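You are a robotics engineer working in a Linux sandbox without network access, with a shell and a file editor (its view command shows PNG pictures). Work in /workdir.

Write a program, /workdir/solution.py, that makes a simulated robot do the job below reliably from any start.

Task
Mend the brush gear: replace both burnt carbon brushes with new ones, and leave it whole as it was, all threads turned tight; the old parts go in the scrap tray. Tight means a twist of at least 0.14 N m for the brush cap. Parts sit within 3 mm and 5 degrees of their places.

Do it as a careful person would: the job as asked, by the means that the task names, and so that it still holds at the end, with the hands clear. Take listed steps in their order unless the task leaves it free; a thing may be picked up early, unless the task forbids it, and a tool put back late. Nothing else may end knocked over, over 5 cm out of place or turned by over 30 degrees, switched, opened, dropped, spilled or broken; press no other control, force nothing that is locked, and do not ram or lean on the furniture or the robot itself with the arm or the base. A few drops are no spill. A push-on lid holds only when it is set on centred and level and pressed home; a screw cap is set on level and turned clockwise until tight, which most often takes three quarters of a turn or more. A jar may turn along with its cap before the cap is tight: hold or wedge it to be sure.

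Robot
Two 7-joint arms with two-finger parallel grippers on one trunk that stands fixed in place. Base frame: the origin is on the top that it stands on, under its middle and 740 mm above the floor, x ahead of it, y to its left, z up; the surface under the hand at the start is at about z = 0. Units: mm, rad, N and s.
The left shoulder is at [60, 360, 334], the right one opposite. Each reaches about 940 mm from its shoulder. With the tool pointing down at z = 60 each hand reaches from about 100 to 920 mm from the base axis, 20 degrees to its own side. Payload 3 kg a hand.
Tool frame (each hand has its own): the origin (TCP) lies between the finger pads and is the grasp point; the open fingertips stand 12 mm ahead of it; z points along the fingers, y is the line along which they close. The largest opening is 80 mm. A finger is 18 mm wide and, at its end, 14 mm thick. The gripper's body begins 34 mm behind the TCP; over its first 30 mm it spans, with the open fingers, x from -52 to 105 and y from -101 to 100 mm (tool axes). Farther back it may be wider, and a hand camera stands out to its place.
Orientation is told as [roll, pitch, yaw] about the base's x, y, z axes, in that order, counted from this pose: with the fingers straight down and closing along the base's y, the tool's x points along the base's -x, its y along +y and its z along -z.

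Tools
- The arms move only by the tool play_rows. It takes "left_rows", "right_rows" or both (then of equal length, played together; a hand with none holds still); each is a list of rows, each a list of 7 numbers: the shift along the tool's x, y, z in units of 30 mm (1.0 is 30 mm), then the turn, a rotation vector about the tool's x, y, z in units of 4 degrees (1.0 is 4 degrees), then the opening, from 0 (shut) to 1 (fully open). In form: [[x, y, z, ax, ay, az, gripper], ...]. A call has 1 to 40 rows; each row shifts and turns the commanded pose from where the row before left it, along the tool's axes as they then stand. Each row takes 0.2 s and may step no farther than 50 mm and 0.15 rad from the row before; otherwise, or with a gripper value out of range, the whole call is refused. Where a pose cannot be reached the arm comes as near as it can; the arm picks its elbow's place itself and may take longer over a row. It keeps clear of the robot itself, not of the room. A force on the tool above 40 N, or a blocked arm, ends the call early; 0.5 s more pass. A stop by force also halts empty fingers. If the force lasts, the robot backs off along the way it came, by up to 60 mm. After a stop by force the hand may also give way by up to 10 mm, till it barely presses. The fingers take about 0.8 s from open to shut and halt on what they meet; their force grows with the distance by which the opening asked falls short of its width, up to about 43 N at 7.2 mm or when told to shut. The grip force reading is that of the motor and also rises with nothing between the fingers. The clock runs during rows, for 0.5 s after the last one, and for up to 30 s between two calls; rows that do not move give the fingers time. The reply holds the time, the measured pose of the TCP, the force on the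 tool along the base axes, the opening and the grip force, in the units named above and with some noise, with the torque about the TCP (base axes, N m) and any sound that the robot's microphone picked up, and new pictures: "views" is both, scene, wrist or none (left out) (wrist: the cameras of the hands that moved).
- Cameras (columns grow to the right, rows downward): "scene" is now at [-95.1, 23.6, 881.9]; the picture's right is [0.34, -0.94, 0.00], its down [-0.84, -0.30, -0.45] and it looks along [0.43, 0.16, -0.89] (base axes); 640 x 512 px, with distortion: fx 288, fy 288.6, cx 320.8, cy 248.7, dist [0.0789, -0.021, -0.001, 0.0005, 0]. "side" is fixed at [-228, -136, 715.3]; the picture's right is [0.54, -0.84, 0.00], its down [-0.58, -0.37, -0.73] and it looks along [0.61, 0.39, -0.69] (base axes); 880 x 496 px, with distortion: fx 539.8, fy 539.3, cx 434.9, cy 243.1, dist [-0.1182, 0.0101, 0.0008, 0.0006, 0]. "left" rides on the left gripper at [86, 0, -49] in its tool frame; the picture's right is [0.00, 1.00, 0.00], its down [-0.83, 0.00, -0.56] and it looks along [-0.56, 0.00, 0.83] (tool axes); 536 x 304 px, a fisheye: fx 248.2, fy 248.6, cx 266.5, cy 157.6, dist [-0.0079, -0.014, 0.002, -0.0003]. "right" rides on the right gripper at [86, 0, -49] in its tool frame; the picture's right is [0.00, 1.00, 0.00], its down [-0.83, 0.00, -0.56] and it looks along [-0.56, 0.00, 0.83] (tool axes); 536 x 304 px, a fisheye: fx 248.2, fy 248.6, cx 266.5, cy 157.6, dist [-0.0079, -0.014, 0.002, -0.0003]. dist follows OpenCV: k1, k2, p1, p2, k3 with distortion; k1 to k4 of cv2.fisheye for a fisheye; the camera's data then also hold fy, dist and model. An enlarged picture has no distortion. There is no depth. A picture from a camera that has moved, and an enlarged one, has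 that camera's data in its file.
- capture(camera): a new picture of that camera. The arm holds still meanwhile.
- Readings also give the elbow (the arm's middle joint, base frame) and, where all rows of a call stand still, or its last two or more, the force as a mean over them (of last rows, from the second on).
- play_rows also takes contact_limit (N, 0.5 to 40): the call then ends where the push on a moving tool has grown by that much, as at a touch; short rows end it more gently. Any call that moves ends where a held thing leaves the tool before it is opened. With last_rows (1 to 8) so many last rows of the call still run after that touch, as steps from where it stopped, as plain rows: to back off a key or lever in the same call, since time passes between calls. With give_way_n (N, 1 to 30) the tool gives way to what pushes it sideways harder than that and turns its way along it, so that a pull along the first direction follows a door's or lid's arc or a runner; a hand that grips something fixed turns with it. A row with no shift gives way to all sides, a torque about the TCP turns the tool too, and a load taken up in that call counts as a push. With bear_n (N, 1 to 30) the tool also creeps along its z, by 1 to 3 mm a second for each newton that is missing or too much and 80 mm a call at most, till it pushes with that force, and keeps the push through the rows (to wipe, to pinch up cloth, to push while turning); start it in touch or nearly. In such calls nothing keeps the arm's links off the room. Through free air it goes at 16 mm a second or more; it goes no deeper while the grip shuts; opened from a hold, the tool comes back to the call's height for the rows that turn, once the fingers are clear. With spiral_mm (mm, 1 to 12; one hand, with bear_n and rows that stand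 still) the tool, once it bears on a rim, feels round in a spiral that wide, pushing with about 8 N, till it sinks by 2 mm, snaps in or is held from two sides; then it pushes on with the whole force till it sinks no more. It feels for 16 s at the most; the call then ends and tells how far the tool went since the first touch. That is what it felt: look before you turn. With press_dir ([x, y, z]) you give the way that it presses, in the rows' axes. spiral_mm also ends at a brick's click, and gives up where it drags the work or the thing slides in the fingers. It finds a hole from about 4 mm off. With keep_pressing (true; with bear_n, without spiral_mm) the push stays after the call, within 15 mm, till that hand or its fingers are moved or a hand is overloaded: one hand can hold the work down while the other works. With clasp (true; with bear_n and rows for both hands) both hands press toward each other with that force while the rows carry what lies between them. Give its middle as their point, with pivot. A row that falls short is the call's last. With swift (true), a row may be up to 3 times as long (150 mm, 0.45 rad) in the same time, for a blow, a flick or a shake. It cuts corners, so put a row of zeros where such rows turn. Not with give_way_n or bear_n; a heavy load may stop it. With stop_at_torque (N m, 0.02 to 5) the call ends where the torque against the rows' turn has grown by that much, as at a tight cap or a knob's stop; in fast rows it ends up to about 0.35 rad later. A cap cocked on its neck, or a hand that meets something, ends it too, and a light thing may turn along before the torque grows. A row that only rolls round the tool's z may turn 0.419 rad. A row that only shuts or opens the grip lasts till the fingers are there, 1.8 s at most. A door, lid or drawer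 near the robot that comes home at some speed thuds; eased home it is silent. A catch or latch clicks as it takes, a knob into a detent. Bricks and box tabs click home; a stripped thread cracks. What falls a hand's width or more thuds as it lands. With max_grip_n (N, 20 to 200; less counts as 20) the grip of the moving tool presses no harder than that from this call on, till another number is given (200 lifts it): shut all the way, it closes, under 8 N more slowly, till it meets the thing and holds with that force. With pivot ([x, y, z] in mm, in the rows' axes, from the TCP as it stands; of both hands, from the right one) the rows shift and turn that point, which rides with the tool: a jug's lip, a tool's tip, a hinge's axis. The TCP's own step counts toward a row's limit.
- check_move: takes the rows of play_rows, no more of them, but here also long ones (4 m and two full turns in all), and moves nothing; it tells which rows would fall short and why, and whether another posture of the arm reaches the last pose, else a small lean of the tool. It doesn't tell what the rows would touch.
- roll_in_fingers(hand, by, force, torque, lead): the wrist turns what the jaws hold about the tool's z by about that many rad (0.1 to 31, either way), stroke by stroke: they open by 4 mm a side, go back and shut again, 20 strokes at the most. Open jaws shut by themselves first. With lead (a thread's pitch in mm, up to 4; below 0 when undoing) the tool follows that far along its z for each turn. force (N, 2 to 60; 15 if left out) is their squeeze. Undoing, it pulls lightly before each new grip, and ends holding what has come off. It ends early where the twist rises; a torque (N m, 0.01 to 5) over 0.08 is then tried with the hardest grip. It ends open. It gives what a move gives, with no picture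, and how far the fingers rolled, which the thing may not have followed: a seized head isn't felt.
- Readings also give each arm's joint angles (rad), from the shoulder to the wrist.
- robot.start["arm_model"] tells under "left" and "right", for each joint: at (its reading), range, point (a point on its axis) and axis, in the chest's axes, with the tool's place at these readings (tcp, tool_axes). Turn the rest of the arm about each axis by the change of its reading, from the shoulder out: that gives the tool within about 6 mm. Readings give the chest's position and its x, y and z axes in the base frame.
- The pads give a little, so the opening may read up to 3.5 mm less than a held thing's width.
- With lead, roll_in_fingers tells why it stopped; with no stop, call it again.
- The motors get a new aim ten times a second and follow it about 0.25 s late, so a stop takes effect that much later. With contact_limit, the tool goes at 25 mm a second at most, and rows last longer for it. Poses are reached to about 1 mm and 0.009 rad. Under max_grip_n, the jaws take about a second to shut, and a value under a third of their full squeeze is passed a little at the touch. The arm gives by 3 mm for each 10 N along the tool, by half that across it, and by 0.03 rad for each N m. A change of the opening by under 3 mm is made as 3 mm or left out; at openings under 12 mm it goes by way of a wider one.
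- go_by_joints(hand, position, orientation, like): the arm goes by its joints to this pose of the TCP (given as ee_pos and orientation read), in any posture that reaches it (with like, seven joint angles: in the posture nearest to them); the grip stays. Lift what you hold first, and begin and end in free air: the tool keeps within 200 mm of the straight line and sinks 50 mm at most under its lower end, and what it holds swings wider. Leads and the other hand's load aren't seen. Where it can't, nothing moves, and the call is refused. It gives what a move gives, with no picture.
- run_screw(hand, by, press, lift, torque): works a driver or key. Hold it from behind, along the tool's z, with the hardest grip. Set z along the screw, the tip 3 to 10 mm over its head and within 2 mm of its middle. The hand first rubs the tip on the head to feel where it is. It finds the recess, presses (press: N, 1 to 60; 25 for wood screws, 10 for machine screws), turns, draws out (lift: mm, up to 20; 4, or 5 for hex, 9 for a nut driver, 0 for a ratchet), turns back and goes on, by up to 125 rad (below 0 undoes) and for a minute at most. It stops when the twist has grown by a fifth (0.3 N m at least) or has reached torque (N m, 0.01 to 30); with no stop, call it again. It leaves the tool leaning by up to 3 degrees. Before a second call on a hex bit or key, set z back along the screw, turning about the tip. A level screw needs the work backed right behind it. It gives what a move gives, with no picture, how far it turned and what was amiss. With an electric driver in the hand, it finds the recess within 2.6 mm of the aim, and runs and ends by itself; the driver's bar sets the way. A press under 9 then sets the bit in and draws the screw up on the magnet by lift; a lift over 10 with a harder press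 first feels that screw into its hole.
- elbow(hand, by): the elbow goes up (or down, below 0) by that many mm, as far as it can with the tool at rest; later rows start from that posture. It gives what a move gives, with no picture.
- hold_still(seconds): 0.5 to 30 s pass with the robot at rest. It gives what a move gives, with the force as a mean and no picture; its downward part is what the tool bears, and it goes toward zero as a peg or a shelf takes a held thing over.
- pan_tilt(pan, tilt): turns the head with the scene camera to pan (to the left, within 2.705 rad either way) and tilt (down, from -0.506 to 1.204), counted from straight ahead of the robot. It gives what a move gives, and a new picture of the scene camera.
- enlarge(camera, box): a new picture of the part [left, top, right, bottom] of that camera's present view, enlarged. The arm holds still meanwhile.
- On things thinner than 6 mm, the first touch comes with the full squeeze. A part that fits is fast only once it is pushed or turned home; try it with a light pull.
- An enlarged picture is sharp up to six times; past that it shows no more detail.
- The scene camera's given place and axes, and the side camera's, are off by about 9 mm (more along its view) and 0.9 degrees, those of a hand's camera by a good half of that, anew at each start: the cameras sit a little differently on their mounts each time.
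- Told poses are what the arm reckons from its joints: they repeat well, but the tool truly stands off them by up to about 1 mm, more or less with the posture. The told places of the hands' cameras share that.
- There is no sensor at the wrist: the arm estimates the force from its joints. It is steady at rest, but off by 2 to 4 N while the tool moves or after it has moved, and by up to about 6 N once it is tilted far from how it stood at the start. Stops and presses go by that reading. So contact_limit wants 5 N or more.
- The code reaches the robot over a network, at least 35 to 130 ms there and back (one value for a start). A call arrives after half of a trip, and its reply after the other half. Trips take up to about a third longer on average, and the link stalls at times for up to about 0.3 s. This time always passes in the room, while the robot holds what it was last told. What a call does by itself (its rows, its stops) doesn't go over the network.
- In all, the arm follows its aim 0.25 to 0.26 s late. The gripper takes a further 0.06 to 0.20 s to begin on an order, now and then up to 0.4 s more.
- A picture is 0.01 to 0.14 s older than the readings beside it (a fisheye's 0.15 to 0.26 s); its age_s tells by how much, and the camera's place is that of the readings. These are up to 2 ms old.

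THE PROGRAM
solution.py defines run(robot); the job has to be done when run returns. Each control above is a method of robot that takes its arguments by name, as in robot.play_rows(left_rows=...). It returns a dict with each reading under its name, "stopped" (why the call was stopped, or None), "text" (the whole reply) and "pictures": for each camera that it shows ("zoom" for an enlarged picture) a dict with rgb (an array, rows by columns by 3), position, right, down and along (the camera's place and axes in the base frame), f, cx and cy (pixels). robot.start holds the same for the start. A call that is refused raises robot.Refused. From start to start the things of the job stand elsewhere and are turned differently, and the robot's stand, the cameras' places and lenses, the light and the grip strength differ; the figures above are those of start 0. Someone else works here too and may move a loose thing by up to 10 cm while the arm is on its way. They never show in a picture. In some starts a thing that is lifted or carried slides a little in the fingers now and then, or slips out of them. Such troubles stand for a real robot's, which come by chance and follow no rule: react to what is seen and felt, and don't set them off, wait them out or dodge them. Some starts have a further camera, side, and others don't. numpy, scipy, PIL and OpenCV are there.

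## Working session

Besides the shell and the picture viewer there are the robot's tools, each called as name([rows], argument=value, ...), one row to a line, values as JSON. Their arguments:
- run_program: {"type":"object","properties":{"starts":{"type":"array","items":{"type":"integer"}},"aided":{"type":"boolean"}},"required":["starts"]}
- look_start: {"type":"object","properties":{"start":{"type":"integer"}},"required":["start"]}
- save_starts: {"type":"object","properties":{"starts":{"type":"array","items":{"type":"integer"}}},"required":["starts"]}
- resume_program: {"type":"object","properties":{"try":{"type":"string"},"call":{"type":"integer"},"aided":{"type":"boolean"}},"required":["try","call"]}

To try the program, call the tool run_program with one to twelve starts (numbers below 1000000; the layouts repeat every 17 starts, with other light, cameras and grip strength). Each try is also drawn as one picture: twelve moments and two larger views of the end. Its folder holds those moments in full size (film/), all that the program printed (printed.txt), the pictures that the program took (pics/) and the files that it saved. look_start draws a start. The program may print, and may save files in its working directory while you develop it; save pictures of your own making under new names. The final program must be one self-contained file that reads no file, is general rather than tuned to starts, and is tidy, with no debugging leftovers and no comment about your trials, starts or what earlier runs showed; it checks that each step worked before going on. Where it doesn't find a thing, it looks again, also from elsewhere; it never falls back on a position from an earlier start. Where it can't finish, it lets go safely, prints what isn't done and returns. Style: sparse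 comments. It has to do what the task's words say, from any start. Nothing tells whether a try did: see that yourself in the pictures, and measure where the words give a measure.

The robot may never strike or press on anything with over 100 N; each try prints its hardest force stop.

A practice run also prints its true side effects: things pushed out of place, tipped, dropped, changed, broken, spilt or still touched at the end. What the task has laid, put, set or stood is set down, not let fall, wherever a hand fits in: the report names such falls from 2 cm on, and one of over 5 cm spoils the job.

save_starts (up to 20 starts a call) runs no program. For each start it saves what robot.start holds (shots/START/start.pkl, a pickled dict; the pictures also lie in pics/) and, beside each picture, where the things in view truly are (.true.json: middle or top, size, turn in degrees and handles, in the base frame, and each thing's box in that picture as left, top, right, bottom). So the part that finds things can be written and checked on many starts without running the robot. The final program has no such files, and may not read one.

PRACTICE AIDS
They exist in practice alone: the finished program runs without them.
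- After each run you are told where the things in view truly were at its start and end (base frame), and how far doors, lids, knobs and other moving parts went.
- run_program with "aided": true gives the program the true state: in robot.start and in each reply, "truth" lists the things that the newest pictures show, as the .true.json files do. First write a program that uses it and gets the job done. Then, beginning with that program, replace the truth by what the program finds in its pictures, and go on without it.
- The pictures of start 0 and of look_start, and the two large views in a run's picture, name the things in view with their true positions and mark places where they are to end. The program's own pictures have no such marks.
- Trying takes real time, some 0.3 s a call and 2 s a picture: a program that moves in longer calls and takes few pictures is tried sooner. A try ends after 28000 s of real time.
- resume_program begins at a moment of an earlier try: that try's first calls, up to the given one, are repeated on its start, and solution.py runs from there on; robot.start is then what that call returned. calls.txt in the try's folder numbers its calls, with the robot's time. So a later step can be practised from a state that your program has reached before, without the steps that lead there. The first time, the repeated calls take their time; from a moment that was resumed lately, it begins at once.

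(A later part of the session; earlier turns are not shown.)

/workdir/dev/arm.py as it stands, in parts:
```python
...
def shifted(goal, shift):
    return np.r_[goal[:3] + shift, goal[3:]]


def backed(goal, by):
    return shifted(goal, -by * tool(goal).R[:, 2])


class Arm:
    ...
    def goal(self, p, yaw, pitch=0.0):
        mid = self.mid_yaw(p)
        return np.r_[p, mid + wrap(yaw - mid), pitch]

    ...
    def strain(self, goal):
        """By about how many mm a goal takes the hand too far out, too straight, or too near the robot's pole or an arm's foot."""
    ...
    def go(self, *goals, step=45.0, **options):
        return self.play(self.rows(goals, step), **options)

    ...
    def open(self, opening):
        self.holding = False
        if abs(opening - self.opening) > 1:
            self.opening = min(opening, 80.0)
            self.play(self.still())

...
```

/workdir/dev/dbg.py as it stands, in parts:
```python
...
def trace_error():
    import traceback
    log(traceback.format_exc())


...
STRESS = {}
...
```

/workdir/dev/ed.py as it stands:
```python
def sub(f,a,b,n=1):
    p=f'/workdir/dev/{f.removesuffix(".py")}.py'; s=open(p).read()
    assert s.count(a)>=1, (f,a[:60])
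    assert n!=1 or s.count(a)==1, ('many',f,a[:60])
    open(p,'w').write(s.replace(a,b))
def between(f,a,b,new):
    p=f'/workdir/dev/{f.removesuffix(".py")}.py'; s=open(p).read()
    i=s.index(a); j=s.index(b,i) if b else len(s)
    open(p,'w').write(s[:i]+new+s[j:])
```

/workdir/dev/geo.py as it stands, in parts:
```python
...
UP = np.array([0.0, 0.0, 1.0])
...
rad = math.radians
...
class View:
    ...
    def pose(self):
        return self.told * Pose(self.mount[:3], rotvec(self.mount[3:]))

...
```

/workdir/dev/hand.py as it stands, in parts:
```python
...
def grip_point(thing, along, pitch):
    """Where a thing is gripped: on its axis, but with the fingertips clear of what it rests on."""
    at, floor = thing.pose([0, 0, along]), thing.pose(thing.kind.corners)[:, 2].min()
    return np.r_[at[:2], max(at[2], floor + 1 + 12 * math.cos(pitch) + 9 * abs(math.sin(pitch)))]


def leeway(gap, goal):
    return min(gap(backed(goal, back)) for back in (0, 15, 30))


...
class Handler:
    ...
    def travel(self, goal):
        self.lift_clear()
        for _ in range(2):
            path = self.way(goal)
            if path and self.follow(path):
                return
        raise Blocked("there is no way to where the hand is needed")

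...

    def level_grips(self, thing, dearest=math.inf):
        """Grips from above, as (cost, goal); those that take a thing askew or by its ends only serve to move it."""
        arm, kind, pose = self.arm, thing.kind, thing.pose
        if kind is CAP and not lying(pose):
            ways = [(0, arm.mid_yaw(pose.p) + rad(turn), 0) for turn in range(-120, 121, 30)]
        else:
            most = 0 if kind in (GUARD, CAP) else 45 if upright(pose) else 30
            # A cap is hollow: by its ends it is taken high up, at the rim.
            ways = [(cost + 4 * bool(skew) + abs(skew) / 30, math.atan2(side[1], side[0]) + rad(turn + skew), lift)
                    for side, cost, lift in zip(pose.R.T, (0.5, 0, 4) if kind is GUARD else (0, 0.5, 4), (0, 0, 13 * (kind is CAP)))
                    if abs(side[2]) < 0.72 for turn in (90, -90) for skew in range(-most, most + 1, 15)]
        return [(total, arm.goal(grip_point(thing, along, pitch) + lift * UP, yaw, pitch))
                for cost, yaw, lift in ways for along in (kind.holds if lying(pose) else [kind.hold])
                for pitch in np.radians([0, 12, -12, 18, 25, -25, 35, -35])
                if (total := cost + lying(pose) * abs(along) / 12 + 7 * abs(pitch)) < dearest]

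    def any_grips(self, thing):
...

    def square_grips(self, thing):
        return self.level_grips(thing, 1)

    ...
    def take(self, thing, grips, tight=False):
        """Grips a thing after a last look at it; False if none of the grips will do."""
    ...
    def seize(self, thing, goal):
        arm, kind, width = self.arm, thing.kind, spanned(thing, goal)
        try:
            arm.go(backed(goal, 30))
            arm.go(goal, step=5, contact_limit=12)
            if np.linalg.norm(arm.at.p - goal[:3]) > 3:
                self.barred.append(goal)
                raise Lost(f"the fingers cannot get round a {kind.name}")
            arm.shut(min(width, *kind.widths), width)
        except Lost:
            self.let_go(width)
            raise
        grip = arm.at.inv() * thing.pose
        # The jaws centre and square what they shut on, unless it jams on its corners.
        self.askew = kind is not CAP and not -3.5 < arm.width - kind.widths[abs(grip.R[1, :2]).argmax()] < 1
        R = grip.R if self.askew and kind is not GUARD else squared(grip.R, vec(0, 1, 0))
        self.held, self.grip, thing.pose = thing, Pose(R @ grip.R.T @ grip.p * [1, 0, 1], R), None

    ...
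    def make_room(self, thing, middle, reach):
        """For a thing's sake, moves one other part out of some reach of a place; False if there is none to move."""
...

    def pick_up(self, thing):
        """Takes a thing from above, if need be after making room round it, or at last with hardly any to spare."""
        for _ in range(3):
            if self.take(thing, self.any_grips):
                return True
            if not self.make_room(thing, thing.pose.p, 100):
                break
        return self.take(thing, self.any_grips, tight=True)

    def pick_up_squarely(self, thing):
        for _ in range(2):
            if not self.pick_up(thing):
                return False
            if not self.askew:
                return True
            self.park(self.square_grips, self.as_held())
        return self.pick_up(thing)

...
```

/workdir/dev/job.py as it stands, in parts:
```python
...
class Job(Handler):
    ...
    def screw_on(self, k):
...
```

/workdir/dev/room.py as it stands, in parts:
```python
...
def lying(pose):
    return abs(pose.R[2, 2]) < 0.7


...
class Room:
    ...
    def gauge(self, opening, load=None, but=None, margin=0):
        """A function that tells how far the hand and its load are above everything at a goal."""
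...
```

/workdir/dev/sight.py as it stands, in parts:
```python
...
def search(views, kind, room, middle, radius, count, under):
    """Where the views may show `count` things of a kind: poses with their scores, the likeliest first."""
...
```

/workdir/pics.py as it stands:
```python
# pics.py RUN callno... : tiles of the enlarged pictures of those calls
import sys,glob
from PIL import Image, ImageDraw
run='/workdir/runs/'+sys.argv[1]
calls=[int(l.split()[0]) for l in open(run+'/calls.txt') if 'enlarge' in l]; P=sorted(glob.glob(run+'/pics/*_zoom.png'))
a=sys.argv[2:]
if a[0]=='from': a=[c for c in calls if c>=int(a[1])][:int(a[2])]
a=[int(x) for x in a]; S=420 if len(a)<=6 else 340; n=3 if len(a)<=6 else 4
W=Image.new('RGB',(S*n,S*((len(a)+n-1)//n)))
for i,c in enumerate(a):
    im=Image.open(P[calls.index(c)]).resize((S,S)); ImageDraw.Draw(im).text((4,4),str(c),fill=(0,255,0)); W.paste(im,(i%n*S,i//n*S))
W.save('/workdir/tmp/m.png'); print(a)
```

View /workdir/runs/075_start174/film.png

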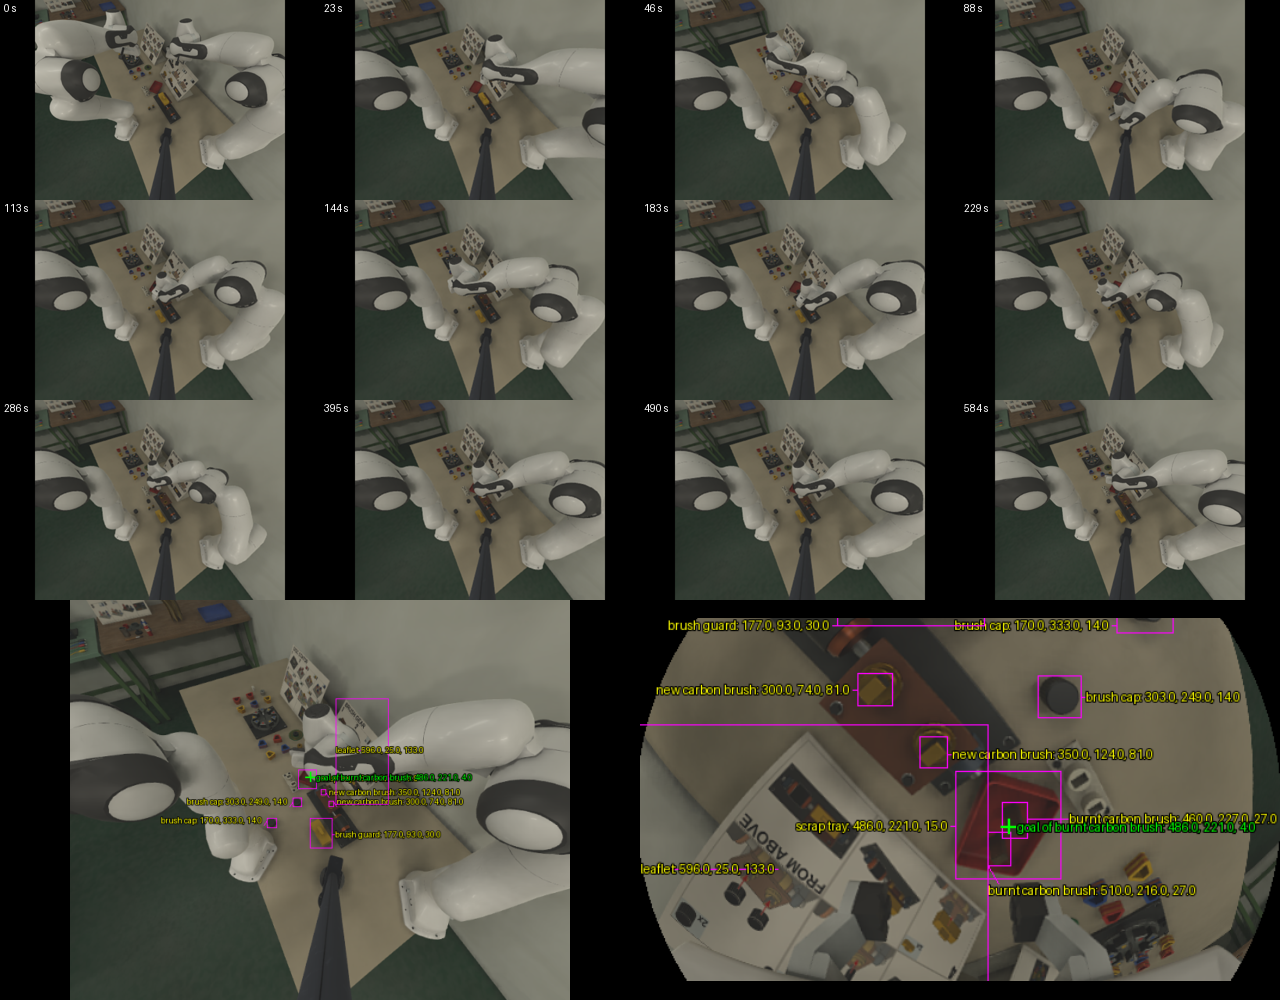

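```bash
cd /workdir; grep -n "STEP screwing on cap 1" -A400 runs/075_start174/log.txt | cut -c1-200 | awk 'NR<14 || /NOTE|SHUN/' | head -60; echo; grep -n "passed its limit" -B6 -A3 runs/075_start173/log.txt runs/075_start177/log.txt -h | cut -c1-260
```

```text
205:STEP screwing on cap 1 333.9 call 225
206-NOTE grips 23
207-    short [([172.0, 332.0, 20.0], 156, 0)] row 2, 3, 4 (row 2: the arm would meet the other arm; short by 33.0 mm and 0.035 rad; no clear posture reaches the last pose from 
208-    short [([172.0, 332.0, 20.0], 156, 0)] row 5, 6 (row 5: the arm would meet the robot's body; short by 48.0 mm and 0.0 rad; no clear posture reaches the last pose from he
209-  t336.6 n5 p[328.1 117.3 199.9] y148.8 p0.1 w29.7 f[ 2.8 -0.4  1.2] tz-0.02 e[ 140. -247.  630.] j0.3,-0.1,0.8 
210-  t338.0 n4 p[341.2 139.8 200.1] y155.8 p0.0 w29.7 f[1.6 0.9 0.9] tz-0.11 e[ 154. -234.  620.] j0.3,-0.1,0.8 
211-  t339.1 n0 p[341.2 139.9 199.8] y155.5 p0.1 w29.7 f[ 1.  -0.6 -0.4] tz-0.03 e[ 166. -240.  619.] j0.4,-0.2,0.8 SHUN
212-    short [([172.0, 332.0, 20.0], 156, 0)] row 2, 3, 4 (row 2: the arm would meet the other arm; short by 39.0 mm and 0.0 rad; no clear posture reaches the last pose from he
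213-    short [([172.0, 332.0, 20.0], 156, 0)] row 4, 5 (row 4: the arm would meet the robot's body; short by 48.0 mm and 0.0 rad; no clear posture reaches the last pose from he
214-    short [([172.0, 332.0, 20.0], 186, 0)] row 2, 3, 4 (row 2: the arm would meet the other arm; short by 64.0 mm and 0.14 rad; no clear posture reaches the last pose from h
215-    short [([172.0, 332.0, 20.0], 186, 0)] row 4, 5 (row 4: the arm would meet the robot's body; short by 48.0 mm and 0.0 rad; no clear posture reaches the last pose from he
216-  t341.2 n4 p[341.8 139.7 199.7] y185.8 p-0.0 w29.7 f[ 2.3 -1.6  1.2] tz-0.02 e[ 171. -243.  618.] j0.5,-0.2,0.8 
217-  t342.4 n3 p[341.7 139.8 199.8] y185.8 p-0.0 w29.7 f[ 2.2 -1.6  1.1] tz-0.03 e[ 171. -243.  618.] j0.5,-0.2,0.8 
218-  t343.3 n0 p[341.7 139.8 199.8] y185.7 p-0.0 w29.7 f[ 2.1 -1.6  1.2] tz-0.01 e[ 171. -243.  618.] j0.5,-0.2,0.8 SHUN
225-  t347.4 n0 p[341.5 140.  199.7] y155.6 p-0.1 w29.7 f[ 1.5 -0.7  1.1] tz-0.11 e[ 167. -241.  619.] j0.5,-0.2,0.8 SHUN
232-  t351.6 n0 p[341.4 139.4 200.3] y185.6 p0.0 w29.7 f[1.2 0.  1.4] tz-0.12 e[ 168. -242.  619.] j0.5,-0.2,0.8 SHUN
239-  t356.6 n0 p[340.9 139.1 199.8] y126.1 p-0.2 w29.7 f[ 2.2 -1.2  0.7] tz-0.12 e[ 164. -241.  620.] j0.4,-0.2,0.8 SHUN
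245-  t359.5 n0 p[341.  139.  199.7] y126.1 p-0.2 w29.7 f[ 2.2 -1.2  0.6] tz-0.12 e[ 164. -241.  620.] j0.4,-0.2,0.8 SHUN
252-  t363.7 n0 p[341.1 139.3 199.8] y155.7 p-0.1 w29.7 f[ 2.2 -0.8  0.8] tz-0.05 e[ 170. -243.  618.] j0.5,-0.2,0.8 SHUN
259-  t367.8 n0 p[341.2 139.2 199.9] y185.7 p-0.0 w29.7 f[3.2 0.6 2.5] tz-0.07 e[ 168. -242.  619.] j0.5,-0.2,0.8 SHUN
265-  t370.3 n0 p[341.  139.2 199.8] y185.7 p-0.0 w29.7 f[3.2 0.6 2.5] tz-0.08 e[ 169. -242.  619.] j0.5,-0.2,0.8 SHUN
271-  t372.7 n0 p[341.  139.3 199.8] y185.7 p-0.0 w29.7 f[3.2 0.5 2.5] tz-0.07 e[ 169. -242.  619.] j0.5,-0.2,0.8 SHUN
278-  t376.9 n0 p[341.  139.4 199.7] y155.9 p-0.0 w29.7 f[ 1.4 -0.1  0.9] tz-0.11 e[ 164. -240.  619.] j0.4,-0.2,0.8 SHUN
285-  t381.1 n0 p[341.3 139.5 200. ] y125.9 p-0.1 w29.7 f[ 1.1 -0.8  0.4] tz-0.14 e[ 163. -240.  619.] j0.4,-0.1,0.8 SHUN
292-  t386.2 n0 p[341.3 139.3 199.7] y185.8 p0.1 w29.7 f[1.2 0.3 2. ] tz-0.01 e[ 170. -243.  618.] j0.5,-0.2,0.8 SHUN
299-  t390.3 n0 p[341.3 139.8 199.5] y155.7 p-0.0 w29.7 f[ 1.6 -2.2  1.1] tz-0.07 e[ 166. -240.  619.] j0.4,-0.2,0.8 SHUN
306-  t394.9 n0 p[341.5 139.8 199.2] y125.9 p-0.1 w29.7 f[ 2.6 -1.4  0.7] tz-0.01 e[ 166. -240.  619.] j0.5,-0.2,0.8 SHUN
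315-  t403.2 n0 p[341.8 139.9 199.5] y5.6 p0.2 w29.7 f[ 1.8 -1.7  0.3] tz0.0 e[ 162. -238.  619.] j0.4,-0.1,0.8 SHUN
325-  t414.7 n0 p[341.6 140.4 200.2] y185.7 p-0.3 w29.7 f[ 2.9 -0.7  0.1] tz-0.01 e[ 170. -242.  618.] j0.5,-0.2,0.8 SHUN
332-  t418.8 n0 p[341.6 139.9 200. ] y155.6 p-0.3 w29.7 f[1.9 0.2 1.2] tz-0.11 e[ 165. -240.  619.] j0.4,-0.2,0.8 SHUN
341-  t427.6 n0 p[341.2 139.7 199.7] y5.9 p0.2 w29.7 f[ 1.9 -0.4 -0.7] tz0.01 e[ 163. -239.  619.] j0.4,-0.1,0.8 SHUN
347-  t430.0 n0 p[341.2 139.7 199.7] y5.9 p0.2 w29.7 f[ 2.  -0.5 -0.7] tz-0.01 e[ 163. -239.  619.] j0.4,-0.1,0.8 SHUN
353-  t432.5 n0 p[341.2 139.7 199.7] y5.9 p0.2 w29.7 f[ 2.  -0.4 -0.7] tz0.0 e[ 163. -239.  619.] j0.4,-0.1,0.8 SHUN
359-  t435.0 n0 p[341.2 139.7 199.7] y5.9 p0.2 w29.7 f[ 2.  -0.5 -0.7] tz0.0 e[ 163. -239.  619.] j0.4,-0.1,0.8 SHUN
365-  t437.6 n0 p[341.2 139.7 199.7] y5.9 p0.2 w29.7 f[ 2.  -0.4 -0.7] tz0.01 e[ 163. -239.  619.] j0.4,-0.1,0.8 SHUN
368-NOTE grips 20
373-  t442.1 n0 p[341.1 139.8 199.7] y35.6 p0.2 w29.7 f[ 2.5 -0.3  0.3] tz-0.06 e[ 168. -241.  618.] j0.5,-0.2,0.8 SHUN
383-  t453.7 n0 p[341.3 139.6 199.8] y215.8 p0.2 w29.7 f[ 4.1 -1.3  1.4] tz-0.04 e[ 161. -238.  620.] j0.4,-0.1,0.8 SHUN
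393-  t464.1 n0 p[340.6 140.  199. ] y35.9 p0.1 w29.7 f[ 1.5 -1.7  1. ] tz-0.09 e[ 163. -238.  619.] j0.4,-0.1,0.8 SHUN
403-  t475.6 n0 p[341.2 139.8 200.2] y215.6 p0.4 w29.7 f[ 2.  -1.7  0.8] tz-0.12 e[ 169. -243.  619.] j0.5,-0.2,0.8 SHUN
413-  t485.9 n0 p[341.4 140.1 200.1] y35.7 p-0.1 w29.7 f[ 2.3 -1.3  2.6] tz0.01 e[ 163. -239.  619.] j0.4,-0.1,0.8 SHUN
421-  t492.5 n0 p[341.6 140.6 199.6] y125.7 p0.1 w29.7 f[2.7 0.5 0.5] tz-0.11 e[ 172. -243.  618.] j0.5,-0.2,0.8 SHUN
429-  t500.7 n0 p[341.  139.2 199.4] y216.0 p0.1 w29.7 f[2.2 0.6 2.1] tz-0.12 e[ 160. -238.  620.] j0.4,-0.1,0.8 SHUN
439-  t511.5 n0 p[341.  139.5 199.5] y35.8 p-0.0 w29.7 f[ 1.1 -1.   0.9] tz-0.01 e[ 163. -239.  619.] j0.4,-0.2,0.8 SHUN
447-  t518.4 n0 p[341.8 139.1 200.5] y125.8 p-0.2 w29.7 f[ 0.8 -1.5  1.9] tz-0.06 e[ 169. -242.  619.] j0.5,-0.2,0.8 SHUN
455-  t527.0 n0 p[340.8 140.  200.2] y216.0 p-0.0 w29.7 f[ 3.2 -1.4  2. ] tz-0.06 e[ 160. -237.  620.] j0.4,-0.1,0.8 SHUN
465-  t537.4 n0 p[341.6 139.9 200.4] y35.7 p0.1 w29.7 f[ 3.2 -1.5  1. ] tz0.05 e[ 163. -239.  619.] j0.4,-0.1,0.8 SHUN
473-  t544.0 n0 p[341.4 140.1 200. ] y125.8 p-0.2 w29.7 f[ 2.8 -0.7  2.2] tz-0.03 e[ 170. -243.  618.] j0.5,-0.2,0.8 SHUN
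480-  t548.2 n0 p[341.4 139.4 200.3] y155.7 p-0.1 w29.7 f[ 2.2 -0.6  1.7] tz-0.11 e[ 171. -244.  618.] j0.5,-0.2,0.8 SHUN
487-  t552.4 n0 p[341.2 140.3 200.5] y185.9 p-0.1 w29.7 f[1.  2.  0.5] tz-0.09 e[ 170. -242.  618.] j0.5,-0.2,0.8 SHUN
494-  t556.5 n0 p[341.  139.1 200. ] y155.8 p-0.1 w29.7 f[ 2.  -1.3  1. ] tz-0.08 e[ 165. -240.  619.] j0.4,-0.2,0.8 SHUN
501-  t560.6 n0 p[340.9 139.4 199.6] y185.8 p-0.1 w29.7 f[2.  0.2 1.8] tz-0.08 e[ 171. -243.  618.] j0.5,-0.2,0.8 SHUN
508-  t565.7 n0 p[341.2 140.1 200.5] y125.8 p0.2 w29.7 f[ 1.3 -0.4 -0.2] tz-0.03 e[ 165. -240.  619.] j0.4,-0.2,0.8 SHUN
515-  t569.8 n0 p[341.4 140.  200.1] y155.6 p0.0 w29.7 f[ 2.7 -1.5  1.5] tz-0.08 e[ 171. -243.  618.] j0.5,-0.2,0.8 SHUN
524-  t578.5 n0 p[342.  139.7 200. ] y6.0 p-0.0 w29.7 f[ 2.6 -0.6  2.3] tz-0.07 e[ 164. -239.  619.] j0.4,-0.1,0.8 SHUN
530-  t581.4 n0 p[340.8 139.6 199.9] y6.0 p-0.0 w29.7 f[1.9 0.5 2.1] tz0.01 e[ 163. -239.  619.] j0.4,-0.1,0.8 SHUN

39-  t70.8 n4 p[220.7  -6.8 289.2] y45.2 p-0.0 w33.3 f[ 0.  -0.1  0.1] tz-0.06 e[  76. -431.  652.] j-0.3,-0.2,1.0 
40-  t72.2 n4 p[220.9  -6.7 178.1] y45.2 p-0.0 w33.3 f[ 0.7 -1.4  0.1] tz0.07 e[  87. -351.  659.] j-0.3,-0.1,0.6 
41-SITS 55 guard [ 0.  -0.2 -0.1] 0.99 0.81 [220.5  -7.2  93.3] 
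42-  t73.5 n1 p[220.1  -7.  159.9] y45.2 p-0.0 w33.3 f[ 0.6 -2.   0.5] tz0.14 e[  90. -333.  658.] j-0.3,-0.1,0.5 
43-  t75.3 n6 p[220.6  -7.2 129.9] y45.2 p-0.0 w33.3 f[ 0.2 -1.6  0.5] tz0.15 e[  93. -301.  654.] j-0.3,-0.0,0.4 {'contact_limit': 12}
44-  t76.7 n2 p[220.6  -7.6 130.3] y45.2 p-0.0 w13.4 f[ 0.  -1.1  1.1] tz0.1 e[  93. -302.  654.] j-0.3,-0.0,0.4 {'max_grip_n': 200} heard: pop
45:  t79.7 n8 p[220.1  -6.8 130.4] y45.3 p-0.1 w13.4 f[-1.3  3.5 -2.3] tz0.1 e[  93. -302.  654.] j-0.3,-0.0,0.4  heard: snap stopped in row 2 (right hand): the force on the tool passed its limit at 40 N (the readings are from after the stop)
46-  t81.8 n6 p[188.5 107.9 178.5] y45.2 p-0.1 w13.4 f[ 1.  -1.5 -0.2] tz0.11 e[  83. -261.  644.] j-0.2,0.0,0.6  heard: pop
47-  t83.6 n6 p[178.1 146.6  85.3] y45.2 p-0.1 w13.4 f[ 0.1 -1.8 -0.8] tz0.09 e[  83. -172.  600.] j-0.2,0.1,0.5 
48-  t85.2 n5 p[177.6 147.8  68.2] y45.2 p-0.1 w13.4 f[ 0.  -2.  -0.1] tz0.33 e[  84. -160.  591.] j-0.2,0.1,0.4 {'contact_limit': 8}
--
314-  t517.3 n2 p[194.7 -31.3 104.9] y247.6 p-0.0 w37.2 f[ 0.9 -2.2 -0.3] tz0.19 e[ 160. -327.  643.] j1.6,-0.6,0.4 {'max_grip_n': 28}
315-  t523.8 n24 p[193.8 -31.6 103.4] y-22.4 p0.0 w37.2 f[-5.5 -0.3 -0.1] tz0.06 e[ 103. -299.  652.] j2.1,-0.1,0.3 {'bear_n': 5, 'stop_at_torque': 0.3}
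316-  t525.7 n1 p[193.8 -31.6 103.4] y-22.4 p0.0 w46.1 f[-0.4 -1.1 -0.3] tz0.1 e[ 103. -298.  652.] j2.1,-0.1,0.3 
317-  t528.7 n12 p[194.1 -31.8 103.8] y247.6 p-0.0 w46.1 f[-1.1 -1.3  0. ] tz-0.14 e[ 230. -366.  613.] j1.5,-1.0,0.6 
318-  t529.5 n1 p[195.5 -31.2 102.6] y247.6 p-0.0 w46.1 f[-0.4 -1.5  0. ] tz0.09 e[ 230. -364.  613.] j1.5,-1.0,0.6 
319-  t531.1 n2 p[194.7 -31.  102.9] y247.6 p-0.0 w37.2 f[-3.3  0.5 -0.1] tz-0.03 e[ 230. -364.  613.] j1.5,-1.0,0.6 {'max_grip_n': 28}
320:  t535.0 n24 p[195.9 -32.3 100. ] y157.3 p0.0 w37.2 f[-1.5 -3.8  3.2] tz0.06 e[ 107. -296.  651.] j1.8,-0.2,0.3 {'bear_n': 5, 'stop_at_torque': 0.3} stopped in row 10 (right hand): the force on the tool passed its limit at 51 N (the readings are from after
321-  t537.4 n1 p[195.9 -32.3 100. ] y157.3 p0.0 w46.1 f[-0.1 -1.3 -0.8] tz0.18 e[ 107. -296.  651.] j1.8,-0.2,0.3 
322-  t538.7 n4 p[195.6 -32.2  99.8] y247.6 p-0.1 w46.1 f[-0.6 -1.2  0.3] tz0.14 e[ 150. -315.  645.] j1.5,-0.5,0.4 
323-  t539.5 n1 p[195.2 -31.1 103. ] y247.6 p-0.0 w46.1 f[ 0.6 -2.9 -0.7] tz0.02 e[ 151. -319.  645.] j1.6,-0.6,0.4 
--
193-SITS 215 new brush [-0.  -0.1 -1.4] 0.89 0.51 [266.6  38.3  79.6] 
194-STEP screwing on cap 1 316.2 call 215
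195-NOTE grips 49
196-  t319.2 n6 p[298.7 286.9 142. ] y118.3 p-0.0 w61.9 f[-1.9  0.2 -1.1] tz-0.15 e[ 168. -127.  535.] j0.1,-0.1,0.9 
197-  t320.8 n5 p[303.3 328.3  68.8] y115.5 p-0.0 w61.9 f[-0.1  0.6  0.2] tz0.1 e[178. -85. 465.] j0.1,-0.1,0.9 
198-GLANCE 219 brush cap [304. 328.  14.] yaw-29.7 z[  0.   0. 100.] -> [303.6 329.3  14. ] yaw0.5 z[  0.   0. 100.] 0.59 
199:  t322.5 n1 p[304.3 328.   52.3] y115.6 p-0.0 w61.9 f[0.1 0.4 0. ] tz-0.12 e[181. -82. 455.] j0.1,-0.1,0.8  stopped in row 1 (right hand): the force on the tool passed its limit at 40 N (the readings are from after the stop)
200-  t323.8 n7 p[304.7 329.   52. ] y115.5 p-0.0 w62.0 f[-1.5 -1.4 -1. ] tz-0.15 e[181. -81. 454.] j0.1,-0.1,0.8 {'contact_limit': 12} stopped in row 3 (right hand): the force on the tool changed by as much as was asked
201-  t324.7 n1 p[304.6 328.8  52.1] y115.5 p-0.0 w55.9 f[-1.4 -1.5 -1.2] tz-0.08 e[181. -81. 454.] j0.1,-0.1,0.8 
202-  t325.7 n2 p[304.  328.7  91.9] y115.5 p-0.0 w55.9 f[-0.7 -0.8 -1.8] tz-0.1 e[177. -91. 477.] j0.1,-0.1,0.9 
```

```bash
cd /workdir; cat > tmp/exp.py <<'Y'
def run(robot):
    STRESS['p'] = {}
    job = rebuild(robot, '075_start174', 'screwing on cap 1', 4)
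    arm, cap = job.arm, job.caps[0]
    print(cap.pose.p, arm.reply['left_joint angles'])
    arm.open(56)
    job.travel(arm.goal([330, 300, 160], rad(90)))
    for pitch in (-25, 0, 25, 35, 42, 48, 55):
        line = []
        for yaw in range(0, 360, 20):
            g = arm.goal(grip_point(cap, 6, rad(pitch)), rad(yaw), rad(pitch))
            pre = np.r_[330, 300, 160, g[3], g[4]]
            b = backed(g, 100); b[2] = max(b[2], 60)
            rows = np.array(arm.rows([pre, b, g], 150.0, 0.7)).tolist()
            r = robot.check_move(right_rows=rows)
            s = r.get('right hand would fall short', '')
            m = re.search(r'short by ([\d.]+)', s)
            gap = leeway(job.room.gauge(56, but=cap), g)
            line.append(f"{yaw}:" + ('OK' if not s else ('b' if 'body' in s else 'a' if 'other arm' in s else 'x') + (m.group(1)[:-2] if m else '') + ('' if 'no clear posture' in s else '*')) + f"({gap:.0f},{arm.strain(g):.0f})")
        print(pitch, ' '.join(line))
Y
bash resume.sh tmp/exp.py; python pics.py 075_start177 219; grep -n "STEP\|GLANCE\|FOUND\|review" runs/075_start177/log.txt | cut -c1-170 | head -40
```

```text
[219]
1:STEP finding the parts 0.0 call 0
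35:STEP laying out the new brushes 47.7 call 45
36:STEP taking off the guard 47.7 call 45
51:STEP unscrewing cap 1 85.3 call 62
82:STEP unscrewing cap 2 145.6 call 97
116:STEP scrapping burnt brush 1 210.6 call 133
128:GLANCE 147 scrap tray [458.2 144.4   0. ] yaw134.1 z[  0.   0. 100.] -> [461.4 142.5   0. ] yaw133.8 z[  0.   0. 100.] 0.76 
135:GLANCE 156 burnt brush [479.4 123.7  27. ] yaw85.2 z[  0.   0. 100.] -> [480.2 123.5  27. ] yaw84.3 z[  0.   0. 100.] 0.55 
136:STEP scrapping burnt brush 2 237.7 call 156
146:GLANCE 168 scrap tray [461.4 142.5   0. ] yaw133.8 z[  0.   0. 100.] -> [460.8 142.    0. ] yaw134.6 z[  0.   0. 100.] 0.77 
152:GLANCE 176 burnt brush [442.6 160.5  27. ] yaw45.2 z[  0.  -0. 100.] -> [444.1 160.2  27. ] yaw45.8 z[  0.   0. 100.] 0.56 
153:STEP fitting new brush 1 261.6 call 176
157:GLANCE 180 new brush [529.8 238.3  23. ] yaw173.4 z[  0.   0. 100.] -> [530.3 236.   23. ] yaw-8.1 z[  0.   0. 100.] 0.78 
174:STEP fitting new brush 2 290.9 call 196
178:GLANCE 200 new brush [160.7 182.   23. ] yaw172.8 z[  0.   0. 100.] -> [160.1 181.1  23. ] yaw171.2 z[  0.   0. 100.] 0.64 
194:STEP screwing on cap 1 316.2 call 215
198:GLANCE 219 brush cap [304. 328.  14.] yaw-29.7 z[  0.   0. 100.] -> [303.6 329.3  14. ] yaw0.5 z[  0.   0. 100.] 0.59 
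216:FOUND brush cap [302.9 330.8  14. ] yaw-0.6 z[  0.   0. 100.]  
217:NOTE review guard [250.  202.   19.4] 0.05690444646261508
225:GLANCE 242 brush cap [302.9 330.8  14. ] yaw-0.6 z[  0.   0. 100.] -> [302.2 329.6  14. ] yaw1.7 z[  0.   0. 100.] 0.55 
270:STEP screwing on cap 2 428.9 call 290
274:GLANCE 294 brush cap [160. 130.  14.] yaw-7.4 z[  0.   0. 100.] -> [162.7 130.2  14. ] yaw-0.3 z[  0.   0. 100.] 0.69 
316:STEP putting the guard back 509.5 call 337
320:GLANCE 342 guard [245.  265.   19.4] yaw65.2 z[  0.   0. 100.] -> [245.  264.6  19.4] yaw65.3 z[  0.   0. 100.] 0.73 
335:STEP taking the hand away 537.8 call 357
338:STEP end 540.9 call 360
```

resume_program(try="075_start174", call=225)

```text
start 174: the program ran to its end; ended at 356 s after 133 calls; force stops 0; side effects: none; picture: runs/076_start174/film.png
truly, at the start (base frame, mm): new carbon brush middle [225.0, 216.0, 23.0], turned -112.0 degrees; new carbon brush middle [255.0, 184.0, 23.0], turned 30.0 degrees; brush guard middle [325.0, 99.0, 104.0], turned -135.0 degrees; scrap top [485.0, 221.0, 4.0], turned 169.0 degrees; leaflet middle [596.0, 25.0, 133.0], turned -140.0 degrees; yellow coil middle [559.0, 495.0, 12.0], turned -116.0 degrees; scrap tray middle [485.0, 221.0, 15.0], turned 169.0 degrees; blue coil middle [626.0, 428.0, 12.0], turned -139.0 degrees; blue coil middle [626.0, 569.0, 12.0], turned -150.0 degrees; hand nut middle [668.0, 350.0, 8.0], turned -135.0 degrees; red coil middle [689.0, 499.0, 12.0], turned -155.0 degrees; connection board middle [757.0, 403.0, 9.0], turned -135.0 degrees
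truly, at the end (base frame, mm): new carbon brush middle [300.0, 74.0, 81.0], turned -135.0 degrees; new carbon brush middle [350.0, 124.0, 81.0], turned 45.0 degrees; brush cap middle [170.0, 333.0, 14.0], turned -112.0 degrees; brush cap middle [303.0, 249.0, 14.0], turned 150.0 degrees; brush guard middle [177.0, 93.0, 30.0], turned -135.0 degrees; burnt carbon brush middle [510.0, 216.0, 27.0], turned -135.0 degrees; burnt carbon brush middle [460.0, 227.0, 27.0], turned -135.0 degrees; scrap top [486.0, 221.0, 4.0], turned 169.0 degrees; scrap tray middle [486.0, 221.0, 15.0], turned 169.0 degrees; yellow coil middle [559.0, 495.0, 12.0], turned -116.0 degrees; blue coil middle [626.0, 428.0, 12.0], turned -139.0 degrees; hand nut middle [668.0, 350.0, 8.0], turned -135.0 degrees; leaflet middle [596.0, 25.0, 133.0], turned -140.0 degrees; blue coil middle [626.0, 569.0, 12.0], turned -150.0 degrees; red coil middle [689.0, 499.0, 12.0], turned -155.0 degrees
[172.3 332.   14. ] [-2.201, -0.15, -0.415, 1.847, -0.061, 1.428, 0.047]
-25 0:a62(-11,350) 20:a11(-11,189) 40:a88(-20,273) 60:a73(-29,407) 80:b55(-29,365) 100:b19(-29,223) 120:b70(-22,84) 140:b52(5,41) 160:b40(5,36) 180:b42(5,37) 200:b54(5,44) 220:a37(-24,139) 240:x60(-29,280) 260:x77(-29,412) 280:a92(-29,358) 300:a82(-20,216) 320:a103(-11,254) 340:a88(-11,406)
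0 0:a73(8,368) 20:a41(8,213) 40:a41(-26,206) 60:a54(-26,346) 80:a57(-26,414) 100:a49(-26,291) 120:a43(-26,151) 140:a43(8,124) 160:a41(8,124) 180:a41(8,124) 200:a41(8,124) 220:a41(-26,206) 240:a54(-26,346) 260:a56(-26,414) 280:a49(-26,291) 300:a43(-26,151) 320:a51(8,275) 340:a62(8,430)
25 0:b59(5,290) 20:b53(5,207) 40:a37(-24,139) 60:x80(-29,280) 80:a79(-29,412) 100:a82(-29,358) 120:a87(-20,216) 140:a91(3,187) 160:a88(3,211) 180:a62(3,203) 200:a6(2,175) 220:a91(-20,273) 240:a71(-29,407) 260:b55(-29,365) 280:b19(-29,223) 300:b70(-22,146) 320:b55(5,244) 340:b57(5,309)
35 0:b45(5,223) 20:b46(5,173) 40:x2(-24,115) 60:x1(-29,257) 80:x1(-29,397) 100:a0(-29,382) 120:a0(-17,240) 140:a0(-8,187) 160:a0(-8,227) 180:a105(-8,211) 200:a21(-8,171) 220:a4(-21,297) 240:b5(-29,426) 260:b64(-29,343) 280:b89(-29,199) 300:b54(-22,131) 320:b46(5,196) 340:b46(5,233)
42 0:b40(5,169) 20:x1(5,137) 40:x2(-23,129) 60:x1(-29,242) 80:x2(-29,385) 100:a1(-29,397) 120:a0(-17,254) 140:a0(-17,177) 160:a0(-17,212) 180:a0(-17,200) 200:a40(-17,167) 220:b24(-22,312) 240:b16(-29,434) 260:b65(-29,329) 280:b78(-29,184) 300:b46(-21,109) 320:b42(5,152) 340:b40(5,175)
48 0:x1(5,120) 20:x1(5,101) 40:x1(-24,176) 60:x1(-29,244) 80:x1(-29,376) 100:x1(-29,408) 120:a0(-24,265) 140:a0(-24,167) 160:a0(-24,197) 180:a0(-24,188) 200:a0(-24,178) 220:b34(-24,324) 240:b23(-29,438) 260:b58(-29,318) 280:b70(-29,172) 300:b42(-22,112) 320:b26(4,110) 340:b23(5,123)
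55 0:x1(2,60) 20:x2(2,112) 40:x2(-26,228) 60:x0(-28,301) 80:x1(-28,366) 100:a0(-23,420) 120:a0(-32,277) 140:a0(-32,155) 160:a0(-32,182) 180:a0(-32,174) 200:a0(-32,189) 220:a0(-32,336) 240:b26(-28,439) 260:b100(-28,307) 280:b64(-28,160) 300:x1(-21,126) 320:b9(-42,80) 340:b5(-3,61)
```

View /workdir/tmp/m.png

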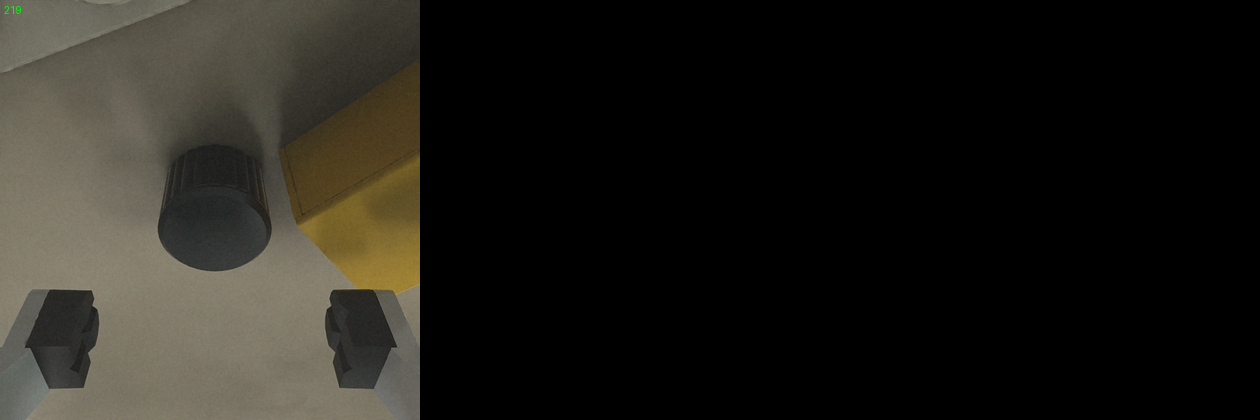

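```bash
cd /workdir; cat > tmp/exp.py <<'Y'
def run(robot):
    STRESS['p'] = {}
    job = rebuild(robot, '075_start174', 'screwing on cap 1', 4)
    arm, cap = job.arm, job.caps[0]
    arm.open(56)
    job.travel(arm.goal([330, 300, 160], rad(90)))
    for yaw in (20, 0, -20):
        for pitch in (48, 55, 62):
            p = rad(pitch)
            at = np.r_[cap.pose.p[:2], max(20, 2 + 53 * math.sin(p) - 44 * math.cos(p))]
            g = arm.goal(at, rad(yaw), p)
            pre = shifted(backed(g, 60), 40 * UP)
            try:
                job.travel(pre)
            except Trouble as e:
                print(yaw, pitch, 'no travel'); continue
            rows = np.array(arm.rows([backed(g, 48), g, backed(g, -20)], 150.0, 0.7)).tolist()
            r = robot.check_move(right_rows=rows)
            print(yaw, pitch, round(at[2]), len(rows), r.get('right hand would fall short', '')[:110], round(leeway(job.room.gauge(56, but=cap), g)), round(arm.strain(g)), np.round(arm.joints, 1))
Y
bash resume.sh tmp/exp.py
```

```text
(no output)
```

resume_program(try="075_start174", call=225)

```text
start 174: the program ran to its end; ended at 381 s after 74 calls; force stops 0; side effects: none; picture: runs/077_start174/film.png
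truly, at the start (base frame, mm): new carbon brush middle [225.0, 216.0, 23.0], turned -112.0 degrees; new carbon brush middle [255.0, 184.0, 23.0], turned 30.0 degrees; brush guard middle [325.0, 99.0, 104.0], turned -135.0 degrees; scrap top [485.0, 221.0, 4.0], turned 169.0 degrees; leaflet middle [596.0, 25.0, 133.0], turned -140.0 degrees; yellow coil middle [559.0, 495.0, 12.0], turned -116.0 degrees; scrap tray middle [485.0, 221.0, 15.0], turned 169.0 degrees; blue coil middle [626.0, 428.0, 12.0], turned -139.0 degrees; blue coil middle [626.0, 569.0, 12.0], turned -150.0 degrees; hand nut middle [668.0, 350.0, 8.0], turned -135.0 degrees; red coil middle [689.0, 499.0, 12.0], turned -155.0 degrees; connection board middle [757.0, 403.0, 9.0], turned -135.0 degrees
truly, at the end (base frame, mm): new carbon brush middle [300.0, 74.0, 81.0], turned -135.0 degrees; new carbon brush middle [350.0, 124.0, 81.0], turned 45.0 degrees; brush cap middle [170.0, 333.0, 14.0], turned -112.0 degrees; brush cap middle [303.0, 249.0, 14.0], turned 150.0 degrees; brush guard middle [177.0, 93.0, 30.0], turned -135.0 degrees; burnt carbon brush middle [510.0, 216.0, 27.0], turned -135.0 degrees; burnt carbon brush middle [460.0, 227.0, 27.0], turned -135.0 degrees; scrap top [486.0, 221.0, 4.0], turned 169.0 degrees; scrap tray middle [486.0, 221.0, 15.0], turned 169.0 degrees; yellow coil middle [559.0, 495.0, 12.0], turned -116.0 degrees; blue coil middle [626.0, 428.0, 12.0], turned -139.0 degrees
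20 48 no travel
20 55 no travel
20 62 no travel
0 48 20 3 row 2, 3 (row 2: the arm would meet the robot's body; short by 23.0 mm and 0.0 rad; no clear posture reaches t 5 120 [0.9 1.1 0.4 1.1 0.4 1.3 1. ]
0 55 20 3 row 2, 3 (row 2: the arm would meet the robot's body; short by 6.0 mm and 0.0 rad; no clear posture reaches th 2 60 [0.9 1.2 0.5 1.  0.4 1.4 1. ]
0 62 28 3 row 3 (row 3: the arm would meet the robot's body; short by 10.0 mm and 0.0 rad; no clear posture reaches the  -1 0 [0.9 1.3 0.5 0.9 0.5 1.6 1. ]
-20 48 20 3 row 2, 3 (row 2: the arm would meet the robot's body; short by 22.0 mm and 0.0 rad; no clear posture reaches t 5 123 [0.9 0.9 0.4 1.6 0.7 1.  1. ]
-20 55 20 3 row 2, 3 (row 2: the arm would meet the robot's body; short by 4.0 mm and 0.0 rad; no clear posture reaches th -3 61 [0.8 0.9 0.4 1.5 0.7 1.  1. ]
-20 62 28 3 row 3 (row 3: the arm would meet the robot's body; short by 10.0 mm and 0.0 rad; no clear posture reaches the  -37 18 [0.9 0.9 0.3 1.5 0.9 1.2 0.9]
```

```bash
cd /workdir/dev; python - <<'Y'
from ed import *
sub('hand.py', '''    """Where a thing is gripped: on its axis, but with the fingertips clear of what it rests on."""
    at, floor = thing.pose([0, 0, along]), thing.pose(thing.kind.corners)[:, 2].min()
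    return np.r_[at[:2], max(at[2], floor + 1 + 12 * math.cos(pitch) + 9 * abs(math.sin(pitch)))]
''', '''    """Where a thing is gripped: on its axis, but with the fingertips and the hand clear of what it rests on."""
    at, floor = thing.pose([0, 0, along]), thing.pose(thing.kind.corners)[:, 2].min()
    cos, sin = math.cos(pitch), math.sin(pitch)
    return np.r_[at[:2], max(at[2], floor + 1 + 12 * cos + 9 * abs(sin), floor + 2 + 53 * sin - 44 * cos)]
''')
sub('hand.py', '''    def level_grips(self, thing, dearest=math.inf):
''', '''    def level_grips(self, thing, dearest=math.inf, pitches=(0, 12, -12, 18, 25, -25, 35, -35)):
''')
sub('hand.py', '''                for pitch in np.radians([0, 12, -12, 18, 25, -25, 35, -35])
                if (total := cost + lying(pose) * abs(along) / 12 + 7 * abs(pitch)) < dearest]
''', '''                for pitch in np.radians(pitches) if (total := cost + lying(pose) * abs(along) / 12 + 7 * abs(pitch)) < dearest]
''')
sub('hand.py', '''    def square_grips(self, thing):
''', '''    def side_grips(self, thing):
        return self.level_grips(thing, pitches=(48, 54, 59))

    def square_grips(self, thing):
''')
between('hand.py', '    def pick_up(self, thing):', '    def pick_up_squarely', '''    def pick_up(self, thing):
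        """Takes a thing from above or else from the side: if need be after making room, or with hardly any to spare."""
        on_table = self.room.floor(thing.pose.p) == 0
        for grips, reach in [(self.any_grips, 100), (self.side_grips, 200)][:1 + on_table]:
            for _ in range(3):
                if self.take(thing, grips):
                    return True
                if not self.make_room(thing, thing.pose.p, reach):
                    break
            if self.take(thing, grips, tight=True):
                return True
        return False

''')
sub('hand.py', '''            arm.go(backed(goal, 30))
            arm.go(goal, step=5, contact_limit=12)
''', '''            if not arm.go(backed(goal, 30), step=6, contact_limit=12):
                arm.go(goal, step=5, contact_limit=12)
''')
Y
cd ..; sed -n '/def pick_up(self/,/def turn_up/p' dev/hand.py; cat > tmp/exp.py <<'Y'
def run(robot):
    STRESS['p'] = {}
    job = rebuild(robot, '075_start174', 'screwing on cap 1', 4)
    try:
        job.screw_on(0); print('done', job.arm.reply['time'])
    except Exception as e:
        trace_error(); print('failed', e)
Y
bash resume.sh tmp/exp.py
```

```text
    def pick_up(self, thing):
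        """Takes a thing from above or else from the side: if need be after making room, or with hardly any to spare."""
        on_table = self.room.floor(thing.pose.p) == 0
        for grips, reach in [(self.any_grips, 100), (self.side_grips, 200)][:1 + on_table]:
            for _ in range(3):
                if self.take(thing, grips):
                    return True
                if not self.make_room(thing, thing.pose.p, reach):
                    break
            if self.take(thing, grips, tight=True):
                return True
        return False

    def pick_up_squarely(self, thing):
        for _ in range(2):
            if not self.pick_up(thing):
                return False
            if not self.askew:
                return True
            self.park(self.square_grips, self.as_held())
        return self.pick_up(thing)

    def turn_up(self, thing):
```

resume_program(try="075_start174", call=225)

```text
start 174: the program ran to its end; ended at 644 s after 588 calls; force stops 0; side effects: br cap0 is still touched; picture: runs/078_start174/film.png
truly, at the start (base frame, mm): new carbon brush middle [225.0, 216.0, 23.0], turned -112.0 degrees; new carbon brush middle [255.0, 184.0, 23.0], turned 30.0 degrees; brush guard middle [325.0, 99.0, 104.0], turned -135.0 degrees; scrap top [485.0, 221.0, 4.0], turned 169.0 degrees; leaflet middle [596.0, 25.0, 133.0], turned -140.0 degrees; yellow coil middle [559.0, 495.0, 12.0], turned -116.0 degrees; scrap tray middle [485.0, 221.0, 15.0], turned 169.0 degrees; blue coil middle [626.0, 428.0, 12.0], turned -139.0 degrees; blue coil middle [626.0, 569.0, 12.0], turned -150.0 degrees; hand nut middle [668.0, 350.0, 8.0], turned -135.0 degrees; red coil middle [689.0, 499.0, 12.0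], turned -155.0 degrees; connection board middle [757.0, 403.0, 9.0], turned -135.0 degrees
truly, at the end (base frame, mm): new carbon brush middle [300.0, 74.0, 81.0], turned -135.0 degrees; new carbon brush middle [350.0, 124.0, 81.0], turned 45.0 degrees; brush cap middle [170.0, 333.0, 15.0], turned -112.0 degrees; brush cap middle [303.0, 249.0, 14.0], turned 150.0 degrees; brush guard middle [177.0, 93.0, 30.0], turned -135.0 degrees; burnt carbon brush middle [510.0, 216.0, 27.0], turned -135.0 degrees; burnt carbon brush middle [460.0, 227.0, 27.0], turned -135.0 degrees; scrap top [486.0, 221.0, 4.0], turned 169.0 degrees; scrap tray middle [486.0, 221.0, 15.0], turned 169.0 degrees; yellow coil middle [559.0, 495.0, 12.0], turned -116.0 degrees
failed there is no room to set a brush cap down
```

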